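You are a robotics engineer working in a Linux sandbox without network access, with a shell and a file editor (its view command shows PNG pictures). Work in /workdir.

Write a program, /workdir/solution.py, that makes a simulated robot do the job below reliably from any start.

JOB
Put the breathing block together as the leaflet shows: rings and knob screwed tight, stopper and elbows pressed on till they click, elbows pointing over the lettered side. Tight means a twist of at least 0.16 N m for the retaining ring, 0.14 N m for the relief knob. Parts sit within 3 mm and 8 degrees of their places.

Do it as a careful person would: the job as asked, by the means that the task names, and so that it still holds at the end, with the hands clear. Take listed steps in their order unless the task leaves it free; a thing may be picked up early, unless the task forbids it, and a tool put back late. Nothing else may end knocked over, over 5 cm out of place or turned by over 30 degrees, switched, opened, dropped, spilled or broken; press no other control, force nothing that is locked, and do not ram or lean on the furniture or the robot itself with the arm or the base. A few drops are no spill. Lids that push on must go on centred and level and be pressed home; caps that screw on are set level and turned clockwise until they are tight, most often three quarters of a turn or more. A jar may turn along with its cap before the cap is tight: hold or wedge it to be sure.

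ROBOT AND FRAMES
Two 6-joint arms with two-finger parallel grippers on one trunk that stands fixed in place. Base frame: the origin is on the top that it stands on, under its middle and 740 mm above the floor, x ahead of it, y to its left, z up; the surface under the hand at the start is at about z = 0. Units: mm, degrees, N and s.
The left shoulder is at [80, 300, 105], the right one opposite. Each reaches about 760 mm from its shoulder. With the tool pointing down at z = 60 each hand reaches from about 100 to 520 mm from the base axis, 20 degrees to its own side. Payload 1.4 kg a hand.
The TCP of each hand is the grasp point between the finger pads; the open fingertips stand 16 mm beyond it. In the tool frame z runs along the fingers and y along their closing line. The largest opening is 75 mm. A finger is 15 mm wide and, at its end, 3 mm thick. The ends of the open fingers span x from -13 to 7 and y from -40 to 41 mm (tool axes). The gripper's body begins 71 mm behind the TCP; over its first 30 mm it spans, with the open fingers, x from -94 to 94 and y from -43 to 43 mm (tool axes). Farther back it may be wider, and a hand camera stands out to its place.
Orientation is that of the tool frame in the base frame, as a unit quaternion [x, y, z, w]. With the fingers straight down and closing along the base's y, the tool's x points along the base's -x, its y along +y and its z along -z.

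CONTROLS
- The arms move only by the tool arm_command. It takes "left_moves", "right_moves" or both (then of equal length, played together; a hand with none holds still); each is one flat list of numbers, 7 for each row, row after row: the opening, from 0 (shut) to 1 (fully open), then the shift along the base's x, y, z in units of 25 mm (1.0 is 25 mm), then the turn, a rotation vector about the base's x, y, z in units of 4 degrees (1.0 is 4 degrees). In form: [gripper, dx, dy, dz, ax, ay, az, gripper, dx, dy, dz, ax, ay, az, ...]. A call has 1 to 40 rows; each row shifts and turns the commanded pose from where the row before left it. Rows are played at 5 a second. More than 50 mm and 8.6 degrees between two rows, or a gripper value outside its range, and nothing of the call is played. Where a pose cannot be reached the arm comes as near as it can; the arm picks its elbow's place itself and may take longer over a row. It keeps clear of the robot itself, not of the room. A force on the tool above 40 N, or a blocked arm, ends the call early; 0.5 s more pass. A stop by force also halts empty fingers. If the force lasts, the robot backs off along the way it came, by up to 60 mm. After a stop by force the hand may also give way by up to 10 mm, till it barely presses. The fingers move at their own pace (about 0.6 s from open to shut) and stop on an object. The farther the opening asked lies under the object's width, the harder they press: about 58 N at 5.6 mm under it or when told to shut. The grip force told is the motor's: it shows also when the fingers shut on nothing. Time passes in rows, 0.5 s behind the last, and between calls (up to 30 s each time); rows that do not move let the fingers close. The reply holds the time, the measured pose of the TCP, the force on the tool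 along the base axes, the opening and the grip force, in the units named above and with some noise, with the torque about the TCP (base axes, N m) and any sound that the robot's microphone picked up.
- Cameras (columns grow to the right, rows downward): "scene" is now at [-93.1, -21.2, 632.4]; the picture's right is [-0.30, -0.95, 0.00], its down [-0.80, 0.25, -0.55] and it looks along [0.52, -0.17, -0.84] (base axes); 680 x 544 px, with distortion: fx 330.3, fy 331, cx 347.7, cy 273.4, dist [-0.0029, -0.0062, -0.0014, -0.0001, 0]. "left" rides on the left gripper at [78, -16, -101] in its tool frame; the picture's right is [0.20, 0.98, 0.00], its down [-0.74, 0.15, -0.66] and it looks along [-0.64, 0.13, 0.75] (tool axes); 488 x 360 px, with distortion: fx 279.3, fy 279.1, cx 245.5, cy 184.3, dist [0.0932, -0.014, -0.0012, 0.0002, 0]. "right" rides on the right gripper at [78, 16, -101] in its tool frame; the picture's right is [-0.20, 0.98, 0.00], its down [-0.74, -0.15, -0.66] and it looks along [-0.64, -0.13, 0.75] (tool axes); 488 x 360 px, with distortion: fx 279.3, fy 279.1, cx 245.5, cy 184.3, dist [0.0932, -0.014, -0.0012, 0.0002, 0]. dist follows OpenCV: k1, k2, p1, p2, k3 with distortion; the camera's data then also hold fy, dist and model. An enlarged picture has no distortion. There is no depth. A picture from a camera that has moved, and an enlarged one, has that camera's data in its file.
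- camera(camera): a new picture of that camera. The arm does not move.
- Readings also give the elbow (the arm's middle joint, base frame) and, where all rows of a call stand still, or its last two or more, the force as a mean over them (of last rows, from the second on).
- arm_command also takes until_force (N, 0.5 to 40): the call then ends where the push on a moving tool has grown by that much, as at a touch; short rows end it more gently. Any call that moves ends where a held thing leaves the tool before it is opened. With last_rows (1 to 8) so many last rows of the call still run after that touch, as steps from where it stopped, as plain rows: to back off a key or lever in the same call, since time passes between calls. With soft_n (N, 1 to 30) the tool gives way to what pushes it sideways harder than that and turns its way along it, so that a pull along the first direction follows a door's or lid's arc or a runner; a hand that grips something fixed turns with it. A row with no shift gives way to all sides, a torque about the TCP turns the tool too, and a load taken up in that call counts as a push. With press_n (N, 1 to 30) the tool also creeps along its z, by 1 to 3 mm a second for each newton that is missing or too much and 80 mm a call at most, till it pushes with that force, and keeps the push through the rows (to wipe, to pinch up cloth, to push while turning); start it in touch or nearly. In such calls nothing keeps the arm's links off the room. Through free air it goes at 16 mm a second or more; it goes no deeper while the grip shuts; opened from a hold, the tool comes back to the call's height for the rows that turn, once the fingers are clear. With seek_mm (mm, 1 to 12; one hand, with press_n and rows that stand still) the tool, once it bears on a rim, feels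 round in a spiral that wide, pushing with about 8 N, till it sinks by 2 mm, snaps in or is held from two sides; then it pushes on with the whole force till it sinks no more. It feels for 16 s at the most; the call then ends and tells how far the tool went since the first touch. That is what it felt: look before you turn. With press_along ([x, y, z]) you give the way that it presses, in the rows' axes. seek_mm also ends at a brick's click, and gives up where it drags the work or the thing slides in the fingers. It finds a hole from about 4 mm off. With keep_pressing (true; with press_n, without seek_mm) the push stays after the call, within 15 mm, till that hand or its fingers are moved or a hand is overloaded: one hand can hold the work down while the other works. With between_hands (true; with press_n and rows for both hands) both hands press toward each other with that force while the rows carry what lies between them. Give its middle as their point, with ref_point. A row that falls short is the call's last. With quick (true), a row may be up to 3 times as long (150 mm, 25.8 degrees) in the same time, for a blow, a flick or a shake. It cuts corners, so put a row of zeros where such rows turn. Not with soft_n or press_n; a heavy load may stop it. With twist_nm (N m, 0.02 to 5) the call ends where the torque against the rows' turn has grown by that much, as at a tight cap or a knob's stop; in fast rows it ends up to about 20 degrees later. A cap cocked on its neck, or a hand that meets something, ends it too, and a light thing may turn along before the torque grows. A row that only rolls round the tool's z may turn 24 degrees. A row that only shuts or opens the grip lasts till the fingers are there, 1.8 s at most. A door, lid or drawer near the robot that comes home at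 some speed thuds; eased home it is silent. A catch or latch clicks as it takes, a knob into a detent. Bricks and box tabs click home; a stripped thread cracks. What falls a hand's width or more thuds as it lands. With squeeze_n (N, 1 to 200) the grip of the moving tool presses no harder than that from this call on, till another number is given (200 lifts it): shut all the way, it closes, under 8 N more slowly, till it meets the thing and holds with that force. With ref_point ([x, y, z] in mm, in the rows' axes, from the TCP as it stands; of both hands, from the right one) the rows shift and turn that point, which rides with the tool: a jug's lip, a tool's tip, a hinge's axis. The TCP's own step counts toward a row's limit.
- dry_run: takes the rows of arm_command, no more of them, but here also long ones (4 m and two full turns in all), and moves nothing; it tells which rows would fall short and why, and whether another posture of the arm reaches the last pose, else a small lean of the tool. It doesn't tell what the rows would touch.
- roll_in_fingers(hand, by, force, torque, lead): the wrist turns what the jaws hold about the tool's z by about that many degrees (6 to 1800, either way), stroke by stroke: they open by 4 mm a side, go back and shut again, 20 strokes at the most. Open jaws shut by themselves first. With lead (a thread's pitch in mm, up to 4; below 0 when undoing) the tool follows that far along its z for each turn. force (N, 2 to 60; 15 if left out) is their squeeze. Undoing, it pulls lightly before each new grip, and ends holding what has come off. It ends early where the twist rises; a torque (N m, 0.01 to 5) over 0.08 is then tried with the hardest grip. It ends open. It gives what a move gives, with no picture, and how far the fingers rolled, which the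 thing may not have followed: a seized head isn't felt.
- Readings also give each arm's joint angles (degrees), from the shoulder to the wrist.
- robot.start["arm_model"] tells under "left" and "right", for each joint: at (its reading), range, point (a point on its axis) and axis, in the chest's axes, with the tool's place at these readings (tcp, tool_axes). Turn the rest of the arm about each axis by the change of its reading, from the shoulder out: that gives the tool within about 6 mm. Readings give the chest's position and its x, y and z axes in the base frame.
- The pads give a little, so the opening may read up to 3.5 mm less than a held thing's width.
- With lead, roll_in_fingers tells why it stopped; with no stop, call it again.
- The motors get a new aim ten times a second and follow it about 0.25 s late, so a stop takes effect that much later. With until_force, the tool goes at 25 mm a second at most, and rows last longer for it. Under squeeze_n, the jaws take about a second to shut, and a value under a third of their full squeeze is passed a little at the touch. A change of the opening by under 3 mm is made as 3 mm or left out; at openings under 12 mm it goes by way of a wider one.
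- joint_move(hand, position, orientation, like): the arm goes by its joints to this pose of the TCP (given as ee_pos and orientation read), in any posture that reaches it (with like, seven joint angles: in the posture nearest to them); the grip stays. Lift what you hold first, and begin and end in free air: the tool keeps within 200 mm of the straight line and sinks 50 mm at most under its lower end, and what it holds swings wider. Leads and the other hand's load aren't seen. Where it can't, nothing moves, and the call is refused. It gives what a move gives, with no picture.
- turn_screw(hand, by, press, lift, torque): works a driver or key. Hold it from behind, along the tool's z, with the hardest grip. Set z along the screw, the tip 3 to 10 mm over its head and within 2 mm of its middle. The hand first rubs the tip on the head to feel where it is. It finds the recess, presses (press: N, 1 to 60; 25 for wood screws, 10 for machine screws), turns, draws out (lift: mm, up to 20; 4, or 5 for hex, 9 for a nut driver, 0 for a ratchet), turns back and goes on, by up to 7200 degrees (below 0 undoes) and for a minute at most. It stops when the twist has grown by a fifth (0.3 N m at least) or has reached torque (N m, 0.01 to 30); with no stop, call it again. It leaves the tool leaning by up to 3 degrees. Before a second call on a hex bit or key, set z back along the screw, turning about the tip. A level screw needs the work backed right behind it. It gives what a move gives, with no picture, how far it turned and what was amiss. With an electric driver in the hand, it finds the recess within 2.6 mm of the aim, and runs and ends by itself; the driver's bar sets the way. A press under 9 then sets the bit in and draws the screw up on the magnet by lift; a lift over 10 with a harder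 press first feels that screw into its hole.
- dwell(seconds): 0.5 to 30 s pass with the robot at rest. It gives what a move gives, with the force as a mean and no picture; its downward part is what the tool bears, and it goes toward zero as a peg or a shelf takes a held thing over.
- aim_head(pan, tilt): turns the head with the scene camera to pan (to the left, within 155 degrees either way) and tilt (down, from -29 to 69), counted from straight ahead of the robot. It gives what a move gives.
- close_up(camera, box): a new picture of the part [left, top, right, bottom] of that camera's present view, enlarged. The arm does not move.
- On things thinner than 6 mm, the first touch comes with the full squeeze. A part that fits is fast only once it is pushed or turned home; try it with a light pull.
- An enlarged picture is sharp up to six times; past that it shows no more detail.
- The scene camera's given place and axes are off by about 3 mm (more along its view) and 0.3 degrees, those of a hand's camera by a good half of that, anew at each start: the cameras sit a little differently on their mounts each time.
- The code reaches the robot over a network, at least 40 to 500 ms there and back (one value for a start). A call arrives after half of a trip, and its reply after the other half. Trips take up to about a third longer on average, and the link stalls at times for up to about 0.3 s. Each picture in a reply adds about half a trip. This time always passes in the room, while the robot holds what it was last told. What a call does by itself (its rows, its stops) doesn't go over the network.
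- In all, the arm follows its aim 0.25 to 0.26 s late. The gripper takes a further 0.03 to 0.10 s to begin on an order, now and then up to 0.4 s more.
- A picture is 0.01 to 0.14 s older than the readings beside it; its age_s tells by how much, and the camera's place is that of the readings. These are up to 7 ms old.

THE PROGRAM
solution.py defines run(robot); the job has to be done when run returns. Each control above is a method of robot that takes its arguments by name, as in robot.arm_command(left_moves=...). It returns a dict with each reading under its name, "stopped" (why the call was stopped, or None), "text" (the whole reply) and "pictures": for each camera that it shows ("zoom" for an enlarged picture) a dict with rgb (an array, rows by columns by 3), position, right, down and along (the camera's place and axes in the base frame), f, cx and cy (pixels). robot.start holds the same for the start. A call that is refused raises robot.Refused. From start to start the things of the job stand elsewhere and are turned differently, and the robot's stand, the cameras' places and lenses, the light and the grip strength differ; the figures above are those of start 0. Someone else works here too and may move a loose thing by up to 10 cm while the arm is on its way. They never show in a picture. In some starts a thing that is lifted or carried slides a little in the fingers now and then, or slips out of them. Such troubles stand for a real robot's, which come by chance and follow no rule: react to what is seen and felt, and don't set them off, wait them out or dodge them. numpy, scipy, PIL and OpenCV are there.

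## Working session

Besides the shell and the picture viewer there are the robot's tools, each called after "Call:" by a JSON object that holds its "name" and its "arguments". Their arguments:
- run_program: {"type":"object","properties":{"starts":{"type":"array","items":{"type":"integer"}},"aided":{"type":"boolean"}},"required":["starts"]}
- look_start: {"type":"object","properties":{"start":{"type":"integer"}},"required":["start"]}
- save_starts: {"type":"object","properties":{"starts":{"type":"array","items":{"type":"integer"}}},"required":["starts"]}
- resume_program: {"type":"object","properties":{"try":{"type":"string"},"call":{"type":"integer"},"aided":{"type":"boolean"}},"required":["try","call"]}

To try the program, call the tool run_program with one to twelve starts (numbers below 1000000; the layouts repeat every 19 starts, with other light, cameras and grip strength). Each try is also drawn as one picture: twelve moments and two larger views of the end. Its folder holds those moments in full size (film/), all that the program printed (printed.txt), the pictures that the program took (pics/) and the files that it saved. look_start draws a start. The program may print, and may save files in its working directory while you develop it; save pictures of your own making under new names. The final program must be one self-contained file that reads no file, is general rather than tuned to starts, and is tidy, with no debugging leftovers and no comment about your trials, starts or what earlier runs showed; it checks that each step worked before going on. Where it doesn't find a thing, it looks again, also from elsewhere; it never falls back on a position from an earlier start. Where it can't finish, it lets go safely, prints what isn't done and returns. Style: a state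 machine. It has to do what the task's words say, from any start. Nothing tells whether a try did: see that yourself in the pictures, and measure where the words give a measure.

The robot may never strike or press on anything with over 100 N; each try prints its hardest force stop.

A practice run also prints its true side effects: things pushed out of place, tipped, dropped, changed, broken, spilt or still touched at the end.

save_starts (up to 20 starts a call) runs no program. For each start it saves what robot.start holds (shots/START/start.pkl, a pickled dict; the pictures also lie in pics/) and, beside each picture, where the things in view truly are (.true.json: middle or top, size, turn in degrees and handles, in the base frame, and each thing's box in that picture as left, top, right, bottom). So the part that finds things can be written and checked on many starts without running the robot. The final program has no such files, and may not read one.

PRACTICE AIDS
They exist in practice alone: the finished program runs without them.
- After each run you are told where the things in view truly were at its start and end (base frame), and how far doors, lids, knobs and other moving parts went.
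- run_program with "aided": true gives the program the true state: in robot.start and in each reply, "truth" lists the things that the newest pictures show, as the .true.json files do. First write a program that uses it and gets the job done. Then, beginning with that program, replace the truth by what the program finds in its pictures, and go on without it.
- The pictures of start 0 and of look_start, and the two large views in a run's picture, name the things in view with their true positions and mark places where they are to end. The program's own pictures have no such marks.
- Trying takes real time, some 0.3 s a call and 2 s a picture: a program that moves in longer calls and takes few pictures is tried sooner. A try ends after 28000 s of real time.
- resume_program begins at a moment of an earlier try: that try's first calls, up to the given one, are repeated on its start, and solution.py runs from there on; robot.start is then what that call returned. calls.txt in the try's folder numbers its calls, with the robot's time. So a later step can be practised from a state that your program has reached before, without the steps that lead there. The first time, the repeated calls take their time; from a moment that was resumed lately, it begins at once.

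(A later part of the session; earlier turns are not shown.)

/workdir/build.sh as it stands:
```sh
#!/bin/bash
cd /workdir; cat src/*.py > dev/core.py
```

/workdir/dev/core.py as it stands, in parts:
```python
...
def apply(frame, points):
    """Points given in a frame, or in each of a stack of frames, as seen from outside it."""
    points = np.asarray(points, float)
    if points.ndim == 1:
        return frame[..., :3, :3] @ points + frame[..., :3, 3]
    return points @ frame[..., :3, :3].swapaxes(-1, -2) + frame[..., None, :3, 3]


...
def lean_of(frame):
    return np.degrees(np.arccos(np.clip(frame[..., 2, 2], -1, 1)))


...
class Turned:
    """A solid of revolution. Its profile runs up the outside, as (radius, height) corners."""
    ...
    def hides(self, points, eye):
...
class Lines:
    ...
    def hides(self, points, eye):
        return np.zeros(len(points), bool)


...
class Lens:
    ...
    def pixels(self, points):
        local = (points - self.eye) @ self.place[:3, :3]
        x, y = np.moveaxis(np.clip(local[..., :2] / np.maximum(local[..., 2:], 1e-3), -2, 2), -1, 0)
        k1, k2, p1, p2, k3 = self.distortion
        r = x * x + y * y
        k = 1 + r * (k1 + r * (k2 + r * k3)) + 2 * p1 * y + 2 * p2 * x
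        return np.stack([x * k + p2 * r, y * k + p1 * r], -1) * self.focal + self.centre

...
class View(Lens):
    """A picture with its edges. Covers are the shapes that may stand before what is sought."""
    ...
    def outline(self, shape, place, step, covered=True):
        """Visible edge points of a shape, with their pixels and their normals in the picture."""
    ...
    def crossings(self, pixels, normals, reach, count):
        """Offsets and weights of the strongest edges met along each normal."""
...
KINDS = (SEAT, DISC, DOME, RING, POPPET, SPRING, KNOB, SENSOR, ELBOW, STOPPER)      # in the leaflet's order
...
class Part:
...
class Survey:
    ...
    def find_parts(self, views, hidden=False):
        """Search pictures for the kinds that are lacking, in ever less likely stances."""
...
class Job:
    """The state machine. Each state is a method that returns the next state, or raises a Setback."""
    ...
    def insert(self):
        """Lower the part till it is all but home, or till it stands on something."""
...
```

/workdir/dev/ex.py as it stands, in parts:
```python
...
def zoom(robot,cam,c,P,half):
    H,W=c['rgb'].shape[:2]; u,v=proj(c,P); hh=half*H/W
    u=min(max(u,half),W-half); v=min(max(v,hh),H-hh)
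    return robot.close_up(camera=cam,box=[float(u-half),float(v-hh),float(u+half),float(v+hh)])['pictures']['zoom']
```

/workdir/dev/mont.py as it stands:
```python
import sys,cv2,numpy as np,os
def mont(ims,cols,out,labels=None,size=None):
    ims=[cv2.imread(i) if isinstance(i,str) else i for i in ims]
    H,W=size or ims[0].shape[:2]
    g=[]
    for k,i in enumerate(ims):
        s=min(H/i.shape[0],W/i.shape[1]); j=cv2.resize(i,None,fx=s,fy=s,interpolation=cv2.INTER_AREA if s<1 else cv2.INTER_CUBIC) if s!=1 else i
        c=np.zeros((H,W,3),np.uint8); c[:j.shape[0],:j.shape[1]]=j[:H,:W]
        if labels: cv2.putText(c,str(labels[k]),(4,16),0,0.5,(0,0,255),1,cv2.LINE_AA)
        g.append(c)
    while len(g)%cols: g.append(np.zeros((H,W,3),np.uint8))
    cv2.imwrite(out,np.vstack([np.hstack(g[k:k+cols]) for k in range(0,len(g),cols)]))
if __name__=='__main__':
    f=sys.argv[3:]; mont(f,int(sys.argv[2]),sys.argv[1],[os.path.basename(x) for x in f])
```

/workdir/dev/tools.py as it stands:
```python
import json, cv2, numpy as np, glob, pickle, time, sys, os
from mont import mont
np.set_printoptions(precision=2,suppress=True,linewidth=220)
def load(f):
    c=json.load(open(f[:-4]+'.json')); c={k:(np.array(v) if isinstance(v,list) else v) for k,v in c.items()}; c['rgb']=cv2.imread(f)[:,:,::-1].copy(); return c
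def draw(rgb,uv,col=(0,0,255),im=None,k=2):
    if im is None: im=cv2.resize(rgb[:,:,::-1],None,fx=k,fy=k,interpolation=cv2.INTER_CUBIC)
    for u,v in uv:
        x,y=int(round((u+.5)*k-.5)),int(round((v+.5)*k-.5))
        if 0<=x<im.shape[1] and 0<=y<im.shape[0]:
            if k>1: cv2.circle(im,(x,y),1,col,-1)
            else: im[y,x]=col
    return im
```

```bash
cd /workdir && cat src/a_geometry.py src/c_vision.py
```

```text
"""Put the breathing block together as its leaflet shows.

The scene camera finds the block and the loose parts. The hand cameras calibrate the arms on the
block, guide each grasp, and measure the held part against its port before it goes in. All seeing
is done by fitting the known outlines of the things to the edges in a picture.
Units are mm, degrees, N and N m. Poses are 4 x 4 matrices.
"""
from contextlib import suppress
from copy import copy
from dataclasses import dataclass
from enum import Enum
from itertools import islice, product

import cv2
import numpy as np
from numpy.linalg import inv, norm
from scipy.optimize import least_squares
from scipy.spatial.transform import Rotation


class Setback(Exception):
    """A step did not go as it should."""


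# ---------------------------------------------------------------------------------- poses

X, Y, Z = np.eye(3)


def pose(place=(0, 0, 0), turn=(0, 0, 0)):
    """Pose, or stack of poses, from a place and a rotation vector."""
    place, turn = np.broadcast_arrays(np.asarray(place, float), np.asarray(turn, float))
    shape = place.shape[:-1]
    result = np.zeros(shape + (4, 4))
    result[..., :3, :3] = Rotation.from_rotvec(np.radians(turn).reshape(-1, 3)).as_matrix().reshape(shape + (3, 3))
    result[..., :3, 3] = place
    result[..., 3, 3] = 1
    return result


def about(axis, degrees):
    return pose(turn=np.multiply.outer(degrees, axis))


def along(axis, distance):
    return pose(np.multiply.outer(distance, axis))


def apply(frame, points):
    """Points given in a frame, or in each of a stack of frames, as seen from outside it."""
    points = np.asarray(points, float)
    if points.ndim == 1:
        return frame[..., :3, :3] @ points + frame[..., :3, 3]
    return points @ frame[..., :3, :3].swapaxes(-1, -2) + frame[..., None, :3, 3]


def change(old, new):
    """Shift and rotation vector, in the outer axes, that lead from one pose to another."""
    turn = new[..., :3, :3] @ old[..., :3, :3].swapaxes(-1, -2)
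    turn = Rotation.from_matrix(turn.reshape(-1, 3, 3)).as_rotvec(degrees=True).reshape(turn.shape[:-1])
    return np.concatenate([new[..., :3, 3] - old[..., :3, 3], turn], -1)


def changed(old, step, pivot=(0, 0, 0)):
    """A pose shifted and turned, in the outer axes, about a point of its own."""
    centre = apply(old, pivot)
    return pose(centre + step[..., :3], step[..., 3:]) @ pose(-centre) @ old


def yaw_of(frame):
    """Bearing of a frame that leans about its y axis or about its x axis."""
    return wrapped(bearing(frame[:, 1]) - 90) if abs(frame[2, 1]) < 0.8 else bearing(frame[:, 0])


def lean_of(frame):
    return np.degrees(np.arccos(np.clip(frame[..., 2, 2], -1, 1)))


def lean_toward(frame, yaw):
    """By how much a frame's z axis leans toward a bearing."""
    return bearing((about(Z, -yaw) @ frame)[..., 2::-2, 2])


def bearing(vector):
    return np.degrees(np.arctan2(vector[..., 1], vector[..., 0]))


def wrapped(degrees):
    return (degrees + 180) % 360 - 180


def aligning(a, b):
    """The shortest rotation that takes direction a to direction b."""
    axis = np.cross(a, b)
    return about(axis / (norm(axis) + 1e-12), np.degrees(np.arctan2(norm(axis), a @ b)))


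# ---------------------------------------------------------------------------------- seeing

@dataclass
class Fit:
    """A fitted pose. The score is the share of the outline that lies on edges of the picture."""
    place: np.ndarray
    score: float = 0.0


class Lens:
    """Projection of one picture."""

    def __init__(self, picture, place=None):
        self.size = np.array(picture["rgb"].shape[1::-1])
        self.focal = np.array([picture["f"], picture.get("fy", picture["f"])])
        self.centre = np.array([picture["cx"], picture["cy"]])
        self.distortion = picture.get("dist", np.zeros(5))
        if place is None:
            axes = np.array([picture["right"], picture["down"], picture["along"]]).T
            place = pose(picture["position"], Rotation.from_matrix(axes).as_rotvec(degrees=True))
        self.place, self.eye = place, place[:3, 3]

    def depth(self, points):
        return (points - self.eye) @ self.place[:3, 2]

    def pixels(self, points):
        local = (points - self.eye) @ self.place[:3, :3]
        x, y = np.moveaxis(np.clip(local[..., :2] / np.maximum(local[..., 2:], 1e-3), -2, 2), -1, 0)
        k1, k2, p1, p2, k3 = self.distortion
        r = x * x + y * y
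        k = 1 + r * (k1 + r * (k2 + r * k3)) + 2 * p1 * y + 2 * p2 * x
        return np.stack([x * k + p2 * r, y * k + p1 * r], -1) * self.focal + self.centre

    def on_level(self, pixel, height):
        """The point at a given height that a pixel shows."""
        aim = np.array(pixel, float)
        for _ in range(4):
            ray = self.place[:3, :3] @ np.r_[(aim - self.centre) / self.focal, 1]
            aim += pixel - self.pixels(self.eye + ray)
        return self.eye + ray * (height - self.eye[2]) / min(ray[2], -1e-3)

    def shows(self, pixels, border=3):
        return ((pixels > border) & (pixels < self.size - 1 - border)).all(-1)

    def box_round(self, point, radius):
        """The part of the picture, enlarged six times at most, that holds a ball."""
        half = np.clip(radius * self.focal[1] / max(self.depth(point), 1) / self.size[1], 1 / 12, 1 / 2) * self.size
        middle = np.clip(self.pixels(point), half, self.size - half)
        return np.r_[middle - half, middle + half].tolist()


class View(Lens):
    """A picture with its edges. Covers are the shapes that may stand before what is sought."""
    BINS = 8

    def __init__(self, picture, place=None, covers=()):
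        super().__init__(picture, place)
        self.picture, self.covers = picture, list(covers)
        image = cv2.GaussianBlur(picture["rgb"].astype(np.float32), (0, 0), 0.8)
        self.dx, self.dy = cv2.Scharr(image, -1, 1, 0) / 32, cv2.Scharr(image, -1, 0, 1) / 32
        self.slope = np.sqrt((self.dx ** 2 + self.dy ** 2).mean(-1))
        self.grain = float(np.clip(np.quantile(self.slope[::3, ::3], 0.4), 0.3, 1.5))
        self.hsv = cv2.cvtColor(image / 255, cv2.COLOR_RGB2HSV)
        self.soft = cv2.GaussianBlur(image, (0, 0), 2)
        self.maps, self.masks = self.direction_maps(), {}

    def covered(self, covers):
        view = copy(self)
        view.covers = covers
        return view

    def tinted(self, tint):
        """Mask of the pixels at or beside a colour."""
        if tint not in self.masks:
            off = self.hsv - np.float32(tint[::2])
            off[..., 0] = wrapped(off[..., 0])
            self.masks[tint] = cv2.dilate((abs(off) <= tint[1::2]).all(-1).astype(np.uint8), np.ones((5, 5)))
        return self.masks[tint]

    def sample(self, layer, pixels):
        flat = pixels.astype(np.float32).reshape(len(pixels), -1, 2)
        return cv2.remap(layer, flat, None, cv2.INTER_CUBIC).reshape(pixels.shape[:-1] + layer.shape[2:])

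    def colours(self, points):
        """The mean colour round each of some points."""
        return self.sample(self.soft, self.pixels(points))

    def outline(self, shape, place, step, covered=True):
        """Visible edge points of a shape, with their pixels and their normals in the picture."""
        points, tangents = Placed(shape, place).edges(self.eye, step)
        shown = self.shows(self.pixels(points))
        for cover in self.covers if covered else ():
            shown[shown] = ~cover.hides(points[shown], self.eye)
        points, tangents = points[shown], tangents[shown]
        pixels = self.pixels(points)
        run = self.pixels(points + 0.05 * tangents) - pixels
        return points, pixels, run[:, ::-1] * (1, -1) / (norm(run, axis=1, keepdims=True) + 1e-12)

    @staticmethod
    def sides(pixels, normals):
        """Which of eight ways each point of an outline faces."""
        offsets = pixels - pixels.sum(0) / max(len(pixels), 1)
        return (bearing(normals * np.sign((offsets * normals).sum(1, keepdims=True))) // 45 % 8).astype(int)

    def direction_maps(self):
        """For each direction, a blurred map of the edges that run that way."""
        strength = np.maximum(self.slope - 1.5 * self.grain, 0)
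        strength /= strength + 4 * self.grain
        angle = np.arctan2(2 * (self.dx * self.dy).sum(-1), (self.dx ** 2 - self.dy ** 2).sum(-1))
        return np.array([cv2.GaussianBlur(strength * (np.maximum(np.cos(angle - a), 0) ** 2 - 0.25), (0, 0), 1.3)
                         for a in np.linspace(0, 2 * np.pi, self.BINS, endpoint=False, dtype=np.float32)])

    def search(self, lines, spots, yaws, tint=None):
        """Likely poses of a large shape of straight edges among spots and yaws, the best first."""
        maps = self.maps * (1 if tint is None else self.tinted(tint))
        maps = np.array([cv2.GaussianBlur(layer, (0, 0), 1.5) for layer in maps])
        scores = []
        for yaw in yaws:
            points, tangents = Placed(lines, about(Z, yaw)).edges(self.eye, lines.length / 60)
            pixels = self.pixels(spots[:, None] + points)
            run = self.pixels(spots[:, None] + points + tangents) - pixels
            bins = np.round((bearing(run) + 90) / 180 * self.BINS).astype(int) % self.BINS
            x, y = np.moveaxis(np.clip(np.round(pixels).astype(int), 0, self.size - 1), -1, 0)
            scores.append((maps[bins, y, x] * self.shows(pixels)).mean(1))
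        turns, scores = np.argmax(scores, 0), np.max(scores, 0)
        while scores.max() > 0:
            best = scores.argmax()
            yield pose(spots[best], Z * yaws[turns[best]])
            scores[norm(spots - spots[best], axis=1) < 20] = 0

    def scan(self, shape, stances, middle, tint, step, reach=60):
        """Likely poses of a small shape anywhere in the picture, the best first. Stances are poses over the origin."""
        mask = self.tinted(tint)
        maps, found = self.maps * mask, []
        for cell in np.mgrid[reach:self.size[0] + reach:2 * reach, reach:self.size[1] + reach:2 * reach].reshape(2, -1).T:
            x, y = cell = np.minimum(cell, self.size - reach)
            if not mask[y - reach:y + reach, x - reach:x + reach].any():
                continue
            for stance in stances:
                centre = apply(stance, middle)
                spot = self.on_level(cell, centre[2])
                if self.depth(spot) > 2 * self.focal[0]:
                    break
                _, pixels, normals = self.outline(shape, pose(spot - centre) @ stance, step, covered=False)
                sides = self.sides(pixels, normals) // 2      # a match on all sides counts for more than a strong one on a few
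                scores = sum(np.sqrt(np.maximum(self.shift_scores(maps, pixels[sides == side], normals[sides == side], reach), 0))
                             for side in range(4))
                shift = np.array(cv2.minMaxLoc(scores)[3]) - reach
                found.append(Fit(pose(self.on_level(cell + shift, centre[2]) - centre) @ stance, scores.max()))
        return sorted(found, key=lambda fit: -fit.score)

    def shift_scores(self, maps, pixels, normals, reach):
        """How well an outline matches at each shift of up to so many pixels."""
        bins = np.round(bearing(normals) / 180 * self.BINS).astype(int) % self.BINS
        scores = np.zeros((2 * reach + 1, 2 * reach + 1), np.float32)
        for (x, y), k in zip((np.round(pixels).astype(int) - reach).tolist(), bins):
            patch = maps[k][max(y, 0):y + 2 * reach + 1, max(x, 0):x + 2 * reach + 1]
            top, left = max(-y, 0), max(-x, 0)
            scores[top:top + patch.shape[0], left:left + patch.shape[1]] += patch
        return scores / max(len(pixels), 1)

    def crossings(self, pixels, normals, reach, count):
        """Offsets and weights of the strongest edges met along each normal."""
        ways = np.arange(-reach - 1, reach + 1.01, 0.5)
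        probes = pixels[:, None] + normals[:, None] * ways[:, None]
        dx, dy = self.sample(self.dx, probes), self.sample(self.dy, probes)
        nx, ny = normals.T.astype(np.float32)[:, :, None, None]
        across = np.sqrt(((dx * nx + dy * ny) ** 2).mean(-1))
        aslant = np.sqrt(((dy * nx - dx * ny) ** 2).mean(-1))
        a, b, c = across[:, :-2], across[:, 1:-1], across[:, 2:]
        strength = np.maximum(b - 1.5 * aslant[:, 1:-1] - self.grain, 0)
        weights = np.where((b > a) & (b >= c), strength / (strength + 3 * self.grain), 0)
        offsets = ways[1:-1] + 0.25 * (a - c) / np.minimum(a - 2 * b + c, -1e-6)
        best = np.argsort(-weights, 1)[:, :count]
        return np.take_along_axis(offsets, best, 1).astype(np.float32), np.take_along_axis(weights, best, 1)

    def rates(self, points, pivot):
        """Pixels that each point moves for a unit of shift, and of turn about the pivot."""
        arms = np.radians(points - pivot)
        moves = np.stack([axis + 0 * arms for axis in (X, Y, Z)] + [np.cross(axis, arms) for axis in (X, Y, Z)], 1)
        return (self.pixels(points[:, None] + 0.01 * moves) - self.pixels(points)[:, None]) / 0.01

    def locate(self, shape, guess, doubt, middle, step, peaks=2):
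        """Fit a shape near a guessed pose. Doubt gives the guess's likely error in shift and turn."""
        doubt = np.maximum(np.array(doubt, float), 1e-3)
        points, pixels, normals = self.outline(shape, guess, step)
        if len(points) < 20:
            return Fit(guess)
        prior = np.diag(doubt ** -2)
        rate = self.rates(points, apply(guess, middle)).mean(0)
        spread = inv(prior + rate @ rate.T / 2)
        reach = int(np.clip(3 * norm(rate * doubt[:, None], axis=0).max(), 3, 120))
        scores = self.shift_scores(self.maps, pixels, normals, reach)
        tops = np.argwhere((scores == cv2.dilate(scores, np.ones((11, 11)))) & (scores >= 0.6 * scores.max()))
        tops = sorted(tops, key=lambda top: -scores[tuple(top)])[:peaks]
        scatter = np.random.default_rng(0).normal(size=(40, 6)) @ np.linalg.cholesky(spread).T
        scatter[0] = 0
        fits = [Fit(guess)]
        for top in tops:
            fit = Fit(changed(guess, spread @ rate @ (top[::-1] - reach) / 2, middle))
            for trials, span, blur in ((scatter, 14, 3.0), (0.3 * scatter[:10], 5, 1.5), (scatter[:1], 3, 0.8)):
                fit = self.refine(shape, fit.place, guess, prior, middle, step, trials, span, blur)
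            fits.append(fit)
        return max(fits, key=lambda fit: fit.score)

    def refine(self, shape, place, guess, prior, middle, step, trials, span, blur):
        """Draw the outline onto the nearest edges from several trial poses and keep the best."""
        points, pixels, normals = self.outline(shape, place, step)
        if len(points) < 20:
            return Fit(place)
        offsets, weights = self.crossings(pixels, normals, span, 2 + span // 4)
        slopes = np.einsum("nij,nj->ni", self.rates(points, apply(place, middle)), normals)
        drift = change(guess @ pose(middle), place @ pose(middle))
        trust = 300 / max(len(points), 150)
        for width in np.geomspace(blur, max(blur / 2.5, 0.7), 8):
            misses = offsets - (trials @ slopes.T).astype(np.float32)[..., None]
            pulls = weights * np.exp(misses ** 2 * np.float32(-0.5 / width ** 2))
            nearest = pulls.argmax(-1)[..., None]
            miss, pull = (np.take_along_axis(a, nearest, -1)[..., 0] for a in (misses, pulls))
            stiffness = trust * (pull[:, None] * slopes.T) @ slopes + prior
            force = trust * (pull * miss) @ slopes - (drift + trials) @ prior
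            trials = trials + np.linalg.solve(stiffness, force[..., None])[..., 0]
        best = pull.sum(1).argmax()
        return Fit(changed(place, trials[best], middle), float(pull[best].mean()))

    def tally(self, shape, place, step):
        """The points of a placed shape that lie within about a millimetre of an edge, less those that do not."""
        _, pixels, normals = self.outline(shape, place, step)
        if len(pixels) < 20:
            return 0.0
        scale = self.focal[0] / self.depth(place[:3, 3])
        offsets, weights = self.crossings(pixels, normals, int(2 * scale) + 1, 3)
        return ((weights * np.exp(-(offsets / 1.2 / scale) ** 2)).max(1) - 0.3).sum()

    def support(self, shape, place, tint, step):
        """How well a placed shape is borne out by edges of its colour on all of its sides."""
        _, pixels, normals = self.outline(shape, place, step)
        whole = self.pixels(Placed(shape, place).edges(self.eye, step)[0])
        if len(pixels) < max(20, 0.35 * len(whole)) or self.shows(whole).mean() < 0.7:
            return 0.0
        offsets, weights = self.crossings(pixels, normals, 3, 2)
        pulls = (weights * np.exp(-offsets ** 2)).max(1)
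        sides = self.sides(pixels, normals)
        counts = np.bincount(sides)
        shares = (np.bincount(sides, pulls) + pulls.mean()) / (counts + 1)
        x, y = np.round(pixels).astype(int).T
        return float(np.sqrt(self.tinted(tint)[y, x].mean()) / np.mean(1 / (shares + 0.02)))
```

```bash
cd /workdir && ./build.sh && cat > tmp/sv8.py <<'E'
import sys; sys.path.insert(0,'dev'); sys.path.insert(0,'tmp')
from pl1 import *
done=set()
for f in sorted(glob.glob('runs/*/bench.pkl'),reverse=True):
    run=f.split('/')[1]; s=int(run.split('start')[1])
    if s in done: continue
    BEN=pickle.load(open(f,'rb'))
    if len(BEN[0][3])!=16 or any(p[3] for p in BEN[0][3]): continue
    done.add(s)
    j=Job(R); b=j.bench; b.block,b.trays,b.leaflet,ps=BEN[0]; old=[Part(KINDS[k],P,m,port) for k,P,m,port in ps]
    vs=[View(load(f)) for f in sorted(glob.glob('runs/%s/pics/*zoom.png'%run))[:3]]; t0=time.process_time()
    j.surveyor.scene=vs[0]
    j.surveyor.find_parts(vs)
    bad=[(p.kind.name,round(p.merit,2)) for p in old if not any(q.kind is p.kind and norm(q.middle-p.middle)<4 for q in b.parts)]
    print(run,'%.0fs'%(time.process_time()-t0),len(b.parts),'min %.2f'%min(p.merit for p in b.parts),bad,[(p.kind.name,round(lean_of(p.place))) for p in b.parts if lean_of(p.place)>5],flush=True)
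E
nohup python3 tmp/sv8.py > tmp/sv8.out 2>&1 &
grep -v -e 'dbg error' -e lambda -e '^  File' -e '^    ' -e '^$' -e mounted runs/028_start24/notes.txt | sed 's/ real.*//' | awk '/ call /{c=$3} c>=215&&c<=480' | cut -c1-200 | head -90
```

```text
LIFT call 218 t 436.60
  held 0.98 0.63 0.98 0.98 [-0.5 -0.2 -0.9 0.2 0.2 0.0] w 36.40 #52
CARRY call 220 t 438.80
>> INJECT valve dome [358.4 -190.0 128.6]
>> CARRY: dropped
RECOVER call 224 t 448.60
SURVEY call 226 t 451.10
  block [309.7 22.2] -178.95 2 True views 3 weak [('valve dome', 0.94, 180, None), ('flow sensor', 0.93, 91, None)] lack []
CHOOSE call 232 t 459.30
  PLAN valve dome left cost 1.15 at [468.0 203.8 26.9] turn 350 tilt 15.00 EXP valve lean 0.00
APPROACH call 232 t 459.30
  part 1.05 [-0.3 0.4 -0.3 -0.1 0.8 0.0] #53
  part 1.05 [-0.8 -0.1 0.0 0.0 0.1 0.0] #54
GRASP call 236 t 489.70
LIFT call 240 t 495.80
  held 0.93 0.93 0.93 0.93 [0.5 0.9 0.4 0.4 -0.1 0.0] w 36.30 #55
CARRY call 242 t 497.80
  block 0.40 [0.1 -0.3 1.1 0.0 -0.1 0.2] foot [1.7 -0.1 87.3] #56
  held 0.97 0.97 0.97 0.97 [0.7 -0.1 0.4 -0.1 -0.7 -0.0] w 36.00 #57
ALIGN call 245 t 503.00
  held 0.98 0.98 0.98 0.98 [0.0 0.0 -0.0 -0.0 -0.0 -0.0] w 36.00 #58
  block 0.41 [-0.1 0.1 0.3 0.0 -0.0 -0.1] foot [1.0 1.2 73.2] #59
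  held 1.07 1.07 1.07 1.07 [0.0 -0.0 0.0 0.0 -0.0 -0.0] w 36.00 #60
  block 0.43 [0.5 0.0 -0.5 -0.1 -0.0 -0.0] foot [1.9 0.1 68.9] #61
INSERT call 251 t 507.70
RELEASE call 254 t 514.80
CHECK call 256 t 518.50
  block 0.38 [-0.3 -0.0 -0.4 -0.0 -0.0 -0.0] foot  #62
>> The valve dome is on the EXP valve port.
  check valve dome 1.26 [1.2 -1.0 -0.5 -0.4 -0.3 -0.0] #63
SURVEY call 258 t 518.50
  block [309.7 22.2] -178.95 2 True views 3 weak [('valve dome', 0.96, 180, None), ('flow sensor', 0.94, 91, None)] lack []
CHOOSE call 264 t 529.00
  PLAN valve dome right cost 41.69 at [366.4 -266.5 26.5] turn 220 tilt 52.50 None lean 179.80 [340.0 -220.0 28.8] 99.13
APPROACH call 264 t 529.00
  part 0.93 [1.0 2.4 -2.4 1.0 0.6 -0.0] #64
  part 0.96 [0.1 1.5 0.2 0.0 -0.0 -0.0] #65
GRASP call 268 t 545.50
LIFT call 272 t 551.70
  held 0.53 0.42 0.55 0.38 [-1.3 -0.8 -1.1 -1.8 1.5 0.0] w 43.70 #66
SET_DOWN call 274 t 554.10
  held 0.49 0.34 0.39 0.25 [2.2 0.4 0.6 1.2 -2.9 0.0] w 43.70 #67
>> The valve dome is put down for a new grip.
SURVEY call 285 t 571.90
  recon valve dome 1.00 0.21 [477.6 187.6 28.8] 99.19 #68
  recon valve dome 1.00 0.37 [347.0 -215.0 28.8] 99.16 #69
  recon valve dome 1.00 0.72 [287.3 -6.8 92.4] 0.00 #70
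  recon valve dome 1.00 0.36 [315.4 -287.0 26.6] 0.00 #71
  recon valve dome 1.00 0.29 [115.0 407.2 20.8] 98.91 #72
  block [309.8 22.2] -178.93 2 True views 10 weak [('flow sensor', 0.97, 91, None)] lack ['valve dome']
CHOOSE call 299 t 583.10
SEARCH call 299 t 583.10
CHOOSE call 355 t 976.50
  PLAN valve dome right cost 14.37 at [346.7 -212.8 28.8] turn 180 tilt 52.50 None lean 99.01 [260.0 -340.0 26.5] 0.00
APPROACH call 355 t 976.50
  recon valve dome 0.60 0.24 [344.4 -220.8 31.3] 0.00 #73
  part 0.41 [0.4 0.6 -2.1 0.4 -0.2 0.0] #74
>> APPROACH: the valve dome is not where it was
RECOVER call 359 t 988.60
SURVEY call 360 t 995.90
  recon valve dome 1.00 0.22 [472.6 184.2 32.3] 117.82 #75
  recon valve dome 1.00 0.38 [344.2 -215.7 29.6] 95.23 #76
  recon valve dome 1.00 0.74 [287.3 -6.7 92.5] 0.00 #77
  recon valve dome 1.00 0.35 [315.4 -286.9 26.6] 0.00 #78
  recon valve dome 1.00 0.22 [73.1 386.7 24.2] 117.31 #79
  block [309.8 22.2] -178.94 2 True views 4 weak [('flow sensor', 0.96, 91, None), ('valve dome', 0.43, 52, None)] lack []
CHOOSE call 368 t 1007.20
SEARCH call 368 t 1007.20
CHOOSE call 429 t 1362.80
  PLAN valve dome left cost 8.01 at [373.8 34.6 67.8] turn 270 tilt 25.00 None lean 0.00 [440.0 240.0 26.5] 0.00
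APPROACH call 429 t 1362.80
  recon valve dome 0.74 0.61 [381.9 20.0 71.5] 48.07 #80
  part 0.24 [3.1 -8.2 6.5 -2.8 -4.8 0.0] #81
>> APPROACH: the valve dome is not where it was
RECOVER call 433 t 1373.80
SURVEY call 434 t 1385.10
  recon valve dome 1.00 0.18 [448.0 176.2 32.9] 70.69 #82
  recon valve dome 1.00 0.37 [342.7 -216.0 28.2] 0.00 #83
  recon valve dome 1.00 0.74 [287.3 -6.7 92.5] 0.00 #84
  recon valve dome 1.00 0.36 [315.4 -286.9 26.6] 0.00 #85
  block [309.8 22.2] -178.94 2 True views 10 weak [('flow sensor', 0.94, 91, None)] lack ['valve dome']
CHOOSE call 448 t 1396.00
SEARCH call 448 t 1396.00
```

```bash
cd /workdir && ls runs/028_start24/ov | head -100 | tr '\n' ' '; python3 dev/mont.py tmp/m.png 3 runs/028_start24/ov/{065,066,067,069,073,074}.jpg
```

```text
001.jpg 001.pkl 002.jpg 002.pkl 003.jpg 003.pkl 004.jpg 004.pkl 005.jpg 005.pkl 006.jpg 006.pkl 007.jpg 007.pkl 008.jpg 008.pkl 009.jpg 009.pkl 010.jpg 010.pkl 011.jpg 011.pkl 012.jpg 012.pkl 013.jpg 013.pkl 014.jpg 014.pkl 015.jpg 015.pkl 016.jpg 016.pkl 017.jpg 017.pkl 018.jpg 018.pkl 019.jpg 019.pkl 020.jpg 020.pkl 021.jpg 021.pkl 022.jpg 022.pkl 023.jpg 023.pkl 024.jpg 024.pkl 025.jpg 025.pkl 026.jpg 026.pkl 027.jpg 027.pkl 028.jpg 028.pkl 029.jpg 029.pkl 030.jpg 030.pkl 031.jpg 031.pkl 032.jpg 032.pkl 033.jpg 033.pkl 034.jpg 034.pkl 035.jpg 035.pkl 036.jpg 036.pkl 037.jpg 037.pkl 038.jpg 038.pkl 039.jpg 039.pkl 040.jpg 040.pkl 041.jpg 041.pkl 042.jpg 042.pkl 043.jpg 043.pkl 044.jpg 044.pkl 045.jpg 045.pkl 046.jpg 046.pkl 047.jpg 047.pkl 048.jpg 048.pkl 049.jpg 049.pkl 050.jpg 050.pkl 
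```

View /workdir/tmp/m.png

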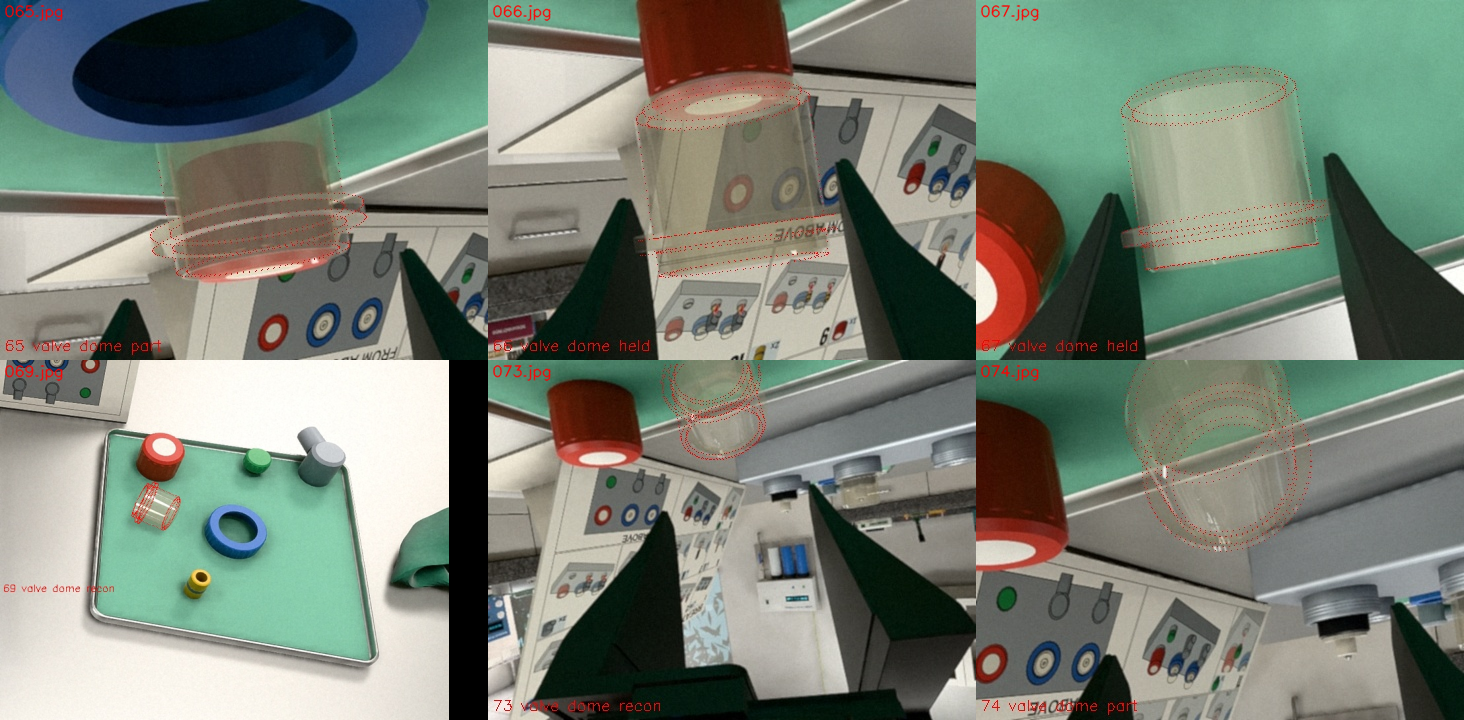

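```bash
cd /workdir && cat > tmp/z1.py <<'E'
import sys; sys.path.insert(0,'dev'); sys.path.insert(0,'tmp')
from pl1 import *
def ov(run,n):
    pic,place,covers,P,label,extra=pickle.load(open('runs/%s/ov/%03d.pkl'%(run,n),'rb')); pic['rgb']=cv2.imdecode(pic['rgb'],1)
    return View(pic,place,covers),P,label,extra
def crop(v,shape,P,mid,k=5,s=400,o=True):
    im=draw(v.picture['rgb'],v.outline(shape,P,1.5)[1] if o else np.zeros((0,2)),k=k); x,y=v.pixels(apply(P,mid))*k
    return cv2.getRectSubPix(im,(s,s),(float(x),float(y)))
if __name__=='__main__':
    ims=[]
    for a in sys.argv[1:]:
        run,n=a.split(':'); v,P,l,e=ov(run,int(n)); K=[k for k in KINDS if l.startswith(k.name)][0]
        ims.append(np.vstack([crop(v,K.shape,P,K.middle,o=False),crop(v,K.shape,P,K.middle)]))
    cv2.imwrite('tmp/m.png',np.hstack(ims))
E
grep -h 'recon valve dome' runs/028_start19/notes.txt | head -12; python3 tmp/z1.py 028_start24:69 028_start24:76
```

```text
  recon valve dome 1.00 0.14 [338.6 -71.9 28.8] 99.08 #51
  recon valve dome 1.00 0.69 [250.5 -143.2 23.4] 0.00 #52
  recon valve dome 1.00 0.22 [369.5 152.6 32.3] 130.48 #53
  recon valve dome 1.00 0.17 [81.0 -743.1 25.5] 51.44 #54
  recon valve dome 1.00 0.12 [409.0 -393.5 32.2] 120.55 #66
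  recon valve dome 1.00 0.13 [338.5 -71.9 28.8] 99.07 #67
  recon valve dome 1.00 1.00 [279.4 -251.1 91.2] 135.86 #68
  recon valve dome 1.00 0.68 [251.8 -143.6 20.9] 99.85 #69
  recon valve dome 1.00 0.18 [76.5 -742.3 25.5] 49.50 #70
  recon valve dome 1.00 0.13 [412.5 -393.4 32.2] 120.65 #71
  recon valve dome 1.00 0.12 [336.8 -72.1 28.8] 99.16 #72
  recon valve dome 1.00 1.05 [283.1 -253.2 99.7] 118.45 #73
```

View /workdir/tmp/m.png

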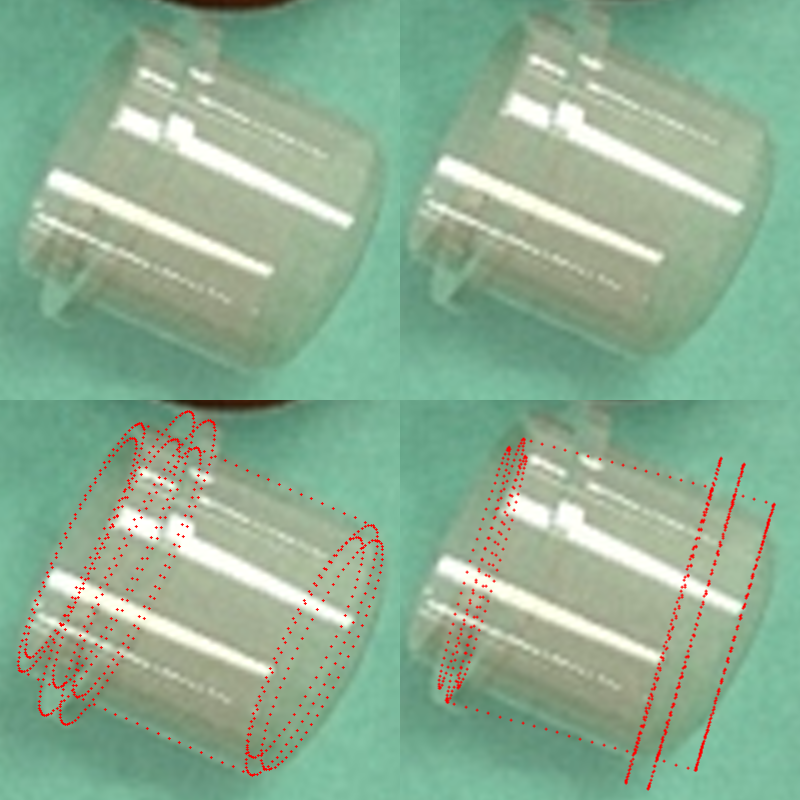

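```bash
cd /workdir && cat src/b_shapes.py; cat tmp/sv8.out; cat tmp/mer.py
```

```text
# ---------------------------------------------------------------------------------- shapes

class Turned:
    """A solid of revolution. Its profile runs up the outside, as (radius, height) corners."""

    def __init__(self, profile, place=pose(), unseen=(), clear=False):
        self.profile = np.array(profile, float)
        self.place, self.clear = place, clear
        self.circles = [c for i, c in enumerate(self.profile) if c[0] > 0 and i not in unseen]
        self.radius, self.top = self.profile.max(0)
        self.foot = self.profile[:, 1].min()

    def edges(self, eye, step):
        """Points and tangents of the circles and of the side outlines."""
        eye = apply(inv(self.place), eye)
        points, tangents = [], []
        for radius, height in self.circles:
            a = np.linspace(0, 2 * np.pi, max(6, int(2 * np.pi * radius / step)), endpoint=False) + height
            points.append(np.c_[radius * np.cos(a), radius * np.sin(a), height + 0 * a])
            tangents.append(np.c_[-np.sin(a), np.cos(a), 0 * a])
        for (radius, low), (_, high) in zip(self.profile, self.profile[1:]):
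            if high - low > 4 and radius < norm(eye[:2]):
                heights = np.linspace(low + 1, high - 1, max(2, int((high - low) / step)))
                for side in (-1, 1):
                    a = np.arctan2(eye[1], eye[0]) + side * np.arccos(radius / norm(eye[:2]))
                    points.append(np.outer(heights, Z) + [radius * np.cos(a), radius * np.sin(a), 0])
                    tangents.append(np.tile(Z, (len(heights), 1)))
        return apply(self.place, np.vstack(points)), np.vstack(tangents) @ self.place[:3, :3].T

    def hides(self, points, eye):
        hidden = np.zeros(len(points), bool)
        if self.clear:
            return hidden
        back = inv(self.place)
        points = apply(back, points)
        rays = apply(back, eye) - points
        rays /= norm(rays, axis=1, keepdims=True)
        middle = Z * (self.top + self.foot) / 2
        near = norm(np.cross(middle - points, rays), axis=1) < np.hypot(self.radius, self.top - middle[2])
        p, d = points[near], rays[near]
        (r0, z0), (dr, dz) = self.profile[:-1].T, np.diff(self.profile, axis=0).T
        dz = np.where(abs(dz) < 1e-3, 1e-3, dz)
        u, v = r0 + dr / dz * (p[:, 2:] - z0), dr / dz * d[:, 2:]
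        a = (d[:, :2] ** 2).sum(1, keepdims=True) - v * v + 1e-12
        b = (p[:, :2] * d[:, :2]).sum(1, keepdims=True) - u * v
        square = b * b - a * ((p[:, :2] ** 2).sum(1, keepdims=True) - u * u)
        for side in (-1, 1):
            way = (side * np.sqrt(abs(square)) - b) / a
            share = (p[:, 2:] + way * d[:, 2:] - z0) / dz
            hidden[near] |= ((square > 0) & (way > 0.35) & (share >= 0) & (share <= 1)).any(1)
        return hidden


class Lines:
    """Straight edges, given as pairs of end points."""

    def __init__(self, ends):
        self.ends = np.array(ends, float)
        self.length = norm(self.ends[:, 1] - self.ends[:, 0], axis=1).sum()

    def edges(self, eye, step):
        points, tangents = [], []
        for a, b in self.ends:
            shares = np.linspace(0.08, 0.92, max(2, int(norm(b - a) / step)))
            points.append(a + np.outer(shares, b - a))
            tangents.append(np.tile((b - a) / norm(b - a), (len(shares), 1)))
        return np.vstack(points), np.vstack(tangents)

    def hides(self, points, eye):
        return np.zeros(len(points), bool)


def rectangle(half, height):
    corners = [(x * half[0], y * half[1], height) for x, y in ((1, 1), (-1, 1), (-1, -1), (1, -1), (1, 1))]
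    return Lines(list(zip(corners, corners[1:])))


class Box:
    """A box that stands on the origin. It only hides things."""

    def __init__(self, half, height):
        self.corners = np.array([(-half[0], -half[1], 0), (*half, height)])

    def edges(self, eye, step):
        return np.zeros((2, 0, 3))

    def hides(self, points, eye):
        ways = (self.corners[:, None] - points) / (eye - points + 1e-9)
        return np.maximum(ways.min(0).max(1), 0) < ways.max(0).min(1)


class Shape:
    """Several pieces in one frame."""

    def __init__(self, *pieces):
        self.pieces = pieces

    def edges(self, eye, step):
        points, tangents = map(np.vstack, zip(*(piece.edges(eye, step) for piece in self.pieces)))
        shown = ~self.hides(points, eye)
        return points[shown], tangents[shown]

    def hides(self, points, eye):
        return np.any([piece.hides(points, eye) for piece in self.pieces], axis=0)


class Placed:
    """A shape at a pose."""

    def __init__(self, shape, place):
        self.shape, self.place = shape, place

    def edges(self, eye, step):
        points, tangents = self.shape.edges(apply(inv(self.place), eye), step)
        return apply(self.place, points), tangents @ self.place[:3, :3].T

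    def hides(self, points, eye):
        back = inv(self.place)
        return self.shape.hides(apply(back, points), apply(back, eye))


class Fingers(Lines):
    """Both fingers at one opening, in the tool frame."""
    CORNERS = np.array([(8.36, 21.0, -50.06), (8.15, 6.32, -14.47), (7.93, 1.64, 12.61), (7.2, -0.78, 12.56),
                        (-2.62, -0.91, 12.35), (-15.03, -0.88, -1.37), (-41.88, 0.91, -31.27)])

    def __init__(self, opening):
        self.half = opening / 2
        corners = self.CORNERS + Y * self.half
        super().__init__([(a * side, b * side) for side in (X + Y + Z, X - Y + Z)
                          for a, b in zip(corners, corners[1:])])

    def hides(self, points, eye):
        rays = eye - points
        way = (8 - points[:, 0]) / rays[:, 0]
        _, y, z = (points + way[:, None] * rays).T
        thickness = np.interp(z, (-50, -14, 13), (22, 7.3, 2.7))
        hidden = (way > 0) & (z < 13.5) & (abs(y) > self.half - 1.5) & (abs(y) < self.half + thickness)
        hidden |= (way > 0) & (z < -56)
        for side in (-1, 1):
            way = (side * (self.half - 1.5) - points[:, 1]) / (rays[:, 1] + 1e-9)
            x, _, z = (points + way[:, None] * rays).T
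            hidden |= (way > 0) & (x < 8) & (z < 14) & (z < 17 + 1.1 * x)
        return hidden
028_start36 14s 16 min 0.87 [] []
import glob,re,collections,numpy as np
D=collections.defaultdict(list)
for f in glob.glob('runs/02[1-9]*/notes.txt')+glob.glob('runs/03*/notes.txt'):
    kind=None
    for l in open(f):
        w=l.split()
        if not w: continue
        if w[0]=='PLAN': kind=w[2]
        if w[0] in('part','held','block','check') and '#' in w[-1]:
            m=max(map(float,re.findall(r'-?\d+\.\d+',l.split('[')[0]))); v=list(map(float,l.split('[')[1].split(']')[0].split()))
            D[w[0],kind if w[0]!='block' else ''].append((m,f.split('/')[1][1:].replace('start','')+w[-1],max(map(abs,v))))
for k in sorted(D):
    a=sorted(D[k]); print(k,len(a),'med %.2f'%a[len(a)//2][0],' '.join('%.2f(%.0f)'%(m,d) for m,n,d in a[:7]))
```

```bash
cd /workdir && cat > tmp/dm1.py <<'E'
import sys; sys.path.insert(0,'dev'); sys.path.insert(0,'tmp')
from z1 import *
import re
OP=Turned(DOME.body.profile)
def classes(P,pts,eye):
    b=inv(P); p=apply(b,pts); e=apply(b,eye)
    front=OP.hides(p,e); back=np.array([OP.hides(q[None],2*q-e)[0] for q in p])
    return np.where(front,2,np.where(back,1,0))
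def stats(v,P,step):
    pts,px,n=v.outline(DOME.shape,P,step)
    if len(pts)<20: return None
    o,w=v.crossings(px,n,3,2); pull=(w*np.exp(-o**2)).max(1); c=classes(P,pts,v.eye)
    return [pull[c==k].mean() if (c==k).any() else np.nan for k in range(3)]+[(c==k).mean() for k in range(3)]
if __name__=='__main__':
  D={}
  for f in sorted(glob.glob('runs/028*/notes.txt')):
    run=f.split('/')[1]
    for g in sorted(glob.glob('runs/%s/ov/*.pkl'%run)):
        l=pickle.load(open(g,'rb'))[4]
        if l.startswith('valve dome') and 'recon' not in l:
            v,P,l,e=ov(run,int(g[-7:-4])); s=stats(v,P,3)
            if s: D.setdefault(l,[]).append(s)
    B=pickle.load(open('runs/%s/bench.pkl'%run,'rb'))[0]
    vs=[View(load(f)) for f in sorted(glob.glob('runs/%s/pics/*zoom.png'%run))[:3]]
    for k,P,m,port in B[3]:
        if KINDS[k] is DOME:
            v=min(vs,key=lambda v:abs(v.pixels(P[:3,3])/v.size-.5).max()); D.setdefault('scene',[]).append(stats(v,P,3))
  for k in D: print(k,len(D[k]),np.nanmedian(D[k],0).round(2),np.nanquantile(D[k],.15,axis=0).round(2))
  v,P,l,e=ov('028_start24',69); print(np.round(stats(v,P,3),2))
  v,P,l,e=ov('028_start19',69); print(np.round(stats(v,P,3),2))
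E
python3 tmp/dm1.py
```

```text
valve dome part 101 [0.44 0.41 0.27 0.16 0.25 0.59] [0.08 0.12 0.12 0.15 0.24 0.54]
valve dome held 88 [0.5  0.43 0.28 0.12 0.23 0.65] [0.38 0.38 0.2  0.12 0.22 0.65]
valve dome check 16 [0.41 0.46 0.34 0.2  0.33 0.47] [0.31 0.43 0.31 0.17 0.32 0.46]
scene 20 [0.42 0.53 0.25 0.16 0.28 0.56] [0.38 0.44 0.22 0.16 0.28 0.55]
[0.27 0.15 0.08 0.19 0.3  0.51]
[0.49 0.24 0.24 0.17 0.34 0.49]
```

```bash
cd /workdir && cat > dev/log.sh <<'E'
#!/bin/bash
grep -v -e 'dbg error' -e lambda -e '^  File' -e '^    try' -e '^ *[~^]*$' -e mounted /workdir/runs/$1/notes.txt | sed 's/ real.*//' | awk -v a=$2 -v b=$3 '/ call /{c=$3} c>=a&&c<=b' | cut -c1-${4:-220}
E
chmod +x dev/log.sh; python3 dev/summ.py 028_start33 | cut -c1-900; dev/log.sh 028_start33 255 330 330 | head -60; cat tmp/sv8.out
```

```text
028_start33 FINISH call 344 t 739.60 real 957 cpu 132 mb 391 
   seat>R10:1 seat>R10:1 disc>R7:0 disc>R15:1 <!159 INJECT valve disc [236.9 83.3 84.3]> <!159 CARRY: dropped> disc>R17:2 dome>R10:0 <!215 INJECT valve dome [333.9 -389.3 127.8]> THUD <!215 CARRY: dropped> dome>R10:1 dome~R52:41 [held 0.46 #64] [held 0.52 #65] dome~R52:14 <!300 TEXT right hand out of reach, approached as far as arm can: row 7 (row 7: arm would meet robot's body; short by 3.0> <!300 SET_DOWN: arm fell short> <!302 TEXT right hand out of reach, approached as far as arm can: row 1 (row 1: arm would meet robot's body; short by 6.0> <!302 TEXT right hand out of reach, approached as far as arm can: row 1 (row 1: arm would meet robot's body; short by 6.0> <!302 TEXT right hand out of reach, approached as far as arm can: row 1 (row 1: arm would meet robot's body; short by 5.0> <!302 SET_DOWN: arm fell short> <!317 TEXT right hand out of reach, approached as far as arm can: row 5
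CHOOSE call 260 t 546.50
  PLAN valve dome right cost 41.43 at [330.0 -464.9 26.5] turn 120 tilt 52.50 None lean -179.90 [260.0 -440.0 28.8] 99.13
APPROACH call 260 t 546.50
  part 0.86 [-0.2 1.7 0.4 -0.5 -0.0 0.0] #62
  part 0.81 [0.3 -0.1 0.1 0.0 -0.1 0.0] #63
GRASP call 264 t 562.00
    miss [0.4 0.3 0.6] z 46.79 F [-0.5 -0.8 1.3] w 56.40  
    miss [0.5 0.3 1.4] z 38.27 F [0.2 0.1 1.4] w 56.40  
    miss [-0.1 0.3 0.5] z 34.37 F [0.5 0.3 2.3] w 56.40  
    miss [0.7 0.4 -0.2] z 33.76 F [0.5 0.1 0.8] w 43.50  
LIFT call 268 t 569.70
  held 0.46 0.28 0.46 0.35 [-0.1 -0.3 -0.6 0.4 -0.5 0.0] w 43.50 #64
SET_DOWN call 270 t 571.90
    miss [-0.4 -0.2 -1.7] z 47.21 F [0.0 -0.3 0.5] w 43.50  
  held 0.49 0.52 0.49 0.46 [0.4 0.1 -0.2 0.1 -0.6 0.0] w 43.50 #65
    miss [-0.1 -0.3 -1.4] z 39.28 F [-0.5 -0.1 -0.3] w 43.50  
    miss [0.2 0.3 -1.2] z 37.44 F [2.6 -1.3 0.2] w 43.50  
    miss [0.8 0.1 0.2] z 37.34 F [-2.8 0.5 0.2] w 43.50  
    miss [0.2 0.8 -0.3] z 35.33 F [2.1 -0.9 -0.5] w 43.50  
    miss [-0.2 0.5 -0.2] z 33.94 F [-0.5 1.4 0.5] w 43.50  
    miss [0.6 0.5 0.8] z 33.48 F [-0.7 0.3 3.0] w 43.50  
    miss [-0.2 0.9 1.1] z 32.21 F [-0.2 0.3 2.3] w 43.50  
    miss [0.4 1.5 0.4] z 30.07 F [1.0 -1.0 1.6] w 43.20  
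    miss [0.6 0.8 0.7] z 28.84 F [1.5 -1.0 4.7] w 43.20  
    miss [0.5 0.8 0.2] z 28.34 F [-1.7 0.9 -0.2] w 54.30  
    miss [1.3 -0.1 1.4] z 73.49 F [0.2 0.1 -1.5] w 54.30  
>> The valve dome is put down for a new grip.
SURVEY call 283 t 596.90
  recon valve dome 1.00 0.76 [260.0 -437.5 28.8] 99.47 #66
  recon valve dome 1.00 0.15 [306.4 -31.6 28.8] 98.34 #67
  recon valve dome 1.00 0.86 [321.3 -268.7 103.8] 0.00 #68
  recon valve dome 1.00 0.21 [356.5 -424.6 28.8] 99.15 #69
  recon valve dome 1.00 0.23 [198.6 -409.5 32.9] 64.20 #70
  block [318.5 -203.7] 130.44 2 True views 3 weak [('flow sensor', 1.08, 90, None), ('valve dome', 0.76, 99, None)] lack []
CHOOSE call 289 t 605.80
  PLAN valve dome right cost 14.24 at [260.0 -437.5 28.8] turn 180 tilt 52.50 None lean 99.47 [260.0 -440.0 26.5] 0.00
APPROACH call 289 t 605.80
  part 0.86 [1.9 3.2 0.2 -0.0 0.3 0.5] #71
  part 0.84 [-0.2 -1.2 0.1 0.0 0.0 -0.1] #72
GRASP call 294 t 649.90
    miss [-1.8 -1.6 -2.0] z 52.83 F [-0.3 -0.3 1.6] w 56.20  
    miss [-2.6 -1.0 -1.3] z 26.54 F [0.2 -0.3 1.9] w 56.20  
    miss [-2.3 -1.3 -0.9] z 23.92 F [-1.2 -0.1 1.8] w 56.20  
    miss [-2.4 -1.7 -1.4] z 23.45 F [-0.4 0.0 1.2] w 36.20  
LIFT call 298 t 658.70
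  held 0.63 0.30 0.65 0.47 [-1.1 0.8 -1.5 1.9 1.8 0.0] w 36.20 #73
SET_DOWN call 300 t 661.30
>> TEXT right hand out of reach, approached as far as the arm can: row 7 (row 7: the arm would meet the robot's body; short by 3.0 mm and 6.0 degrees)
    miss [0.1 0.1 -0.0] z 77.49 F [0.0 1.1 -2.3] w 36.20 the arm fell short 
>> SET_DOWN: the arm fell short
RECOVER call 301 t 665.00
SET_DOWN call 302 t 666.30
    miss [-1.2 5.7 2.6] z 46.23 F [-2.1 1.9 1.7] w 36.20  
  held 1.12 0.52 1.11 0.71 [-0.0 0.1 -0.1 0.2 -0.1 0.0] w 36.20 #74
>> TEXT right hand out of reach, approached as far as the arm can: row 1 (row 1: the arm would meet the robot's body; short by 6.0 mm and 0.0 degrees)
    miss [-1.5 5.5 7.3] z 43.08 F [-1.1 2.6 2.2] w 36.20  
>> TEXT right hand out of reach, approached as far as the arm can: row 1 (row 1: the arm would meet the robot's body; short by 6.0 mm and 1.0 degrees)
    miss [-1.2 5.2 8.9] z 42.63 F [0.2 2.2 1.5] w 36.20  
    miss [-1.6 5.4 9.0] z 41.24 F [-0.3 2.7 3.3] w 35.90  
    miss [-1.8 5.5 9.6] z 40.27 F [0.3 2.6 3.2] w 35.90  
028_start36 14s 16 min 0.87 [] []
028_start33 19s 16 min 0.88 [] [('flow sensor', 90)]
028_start31 16s 16 min 0.78 [] []
```

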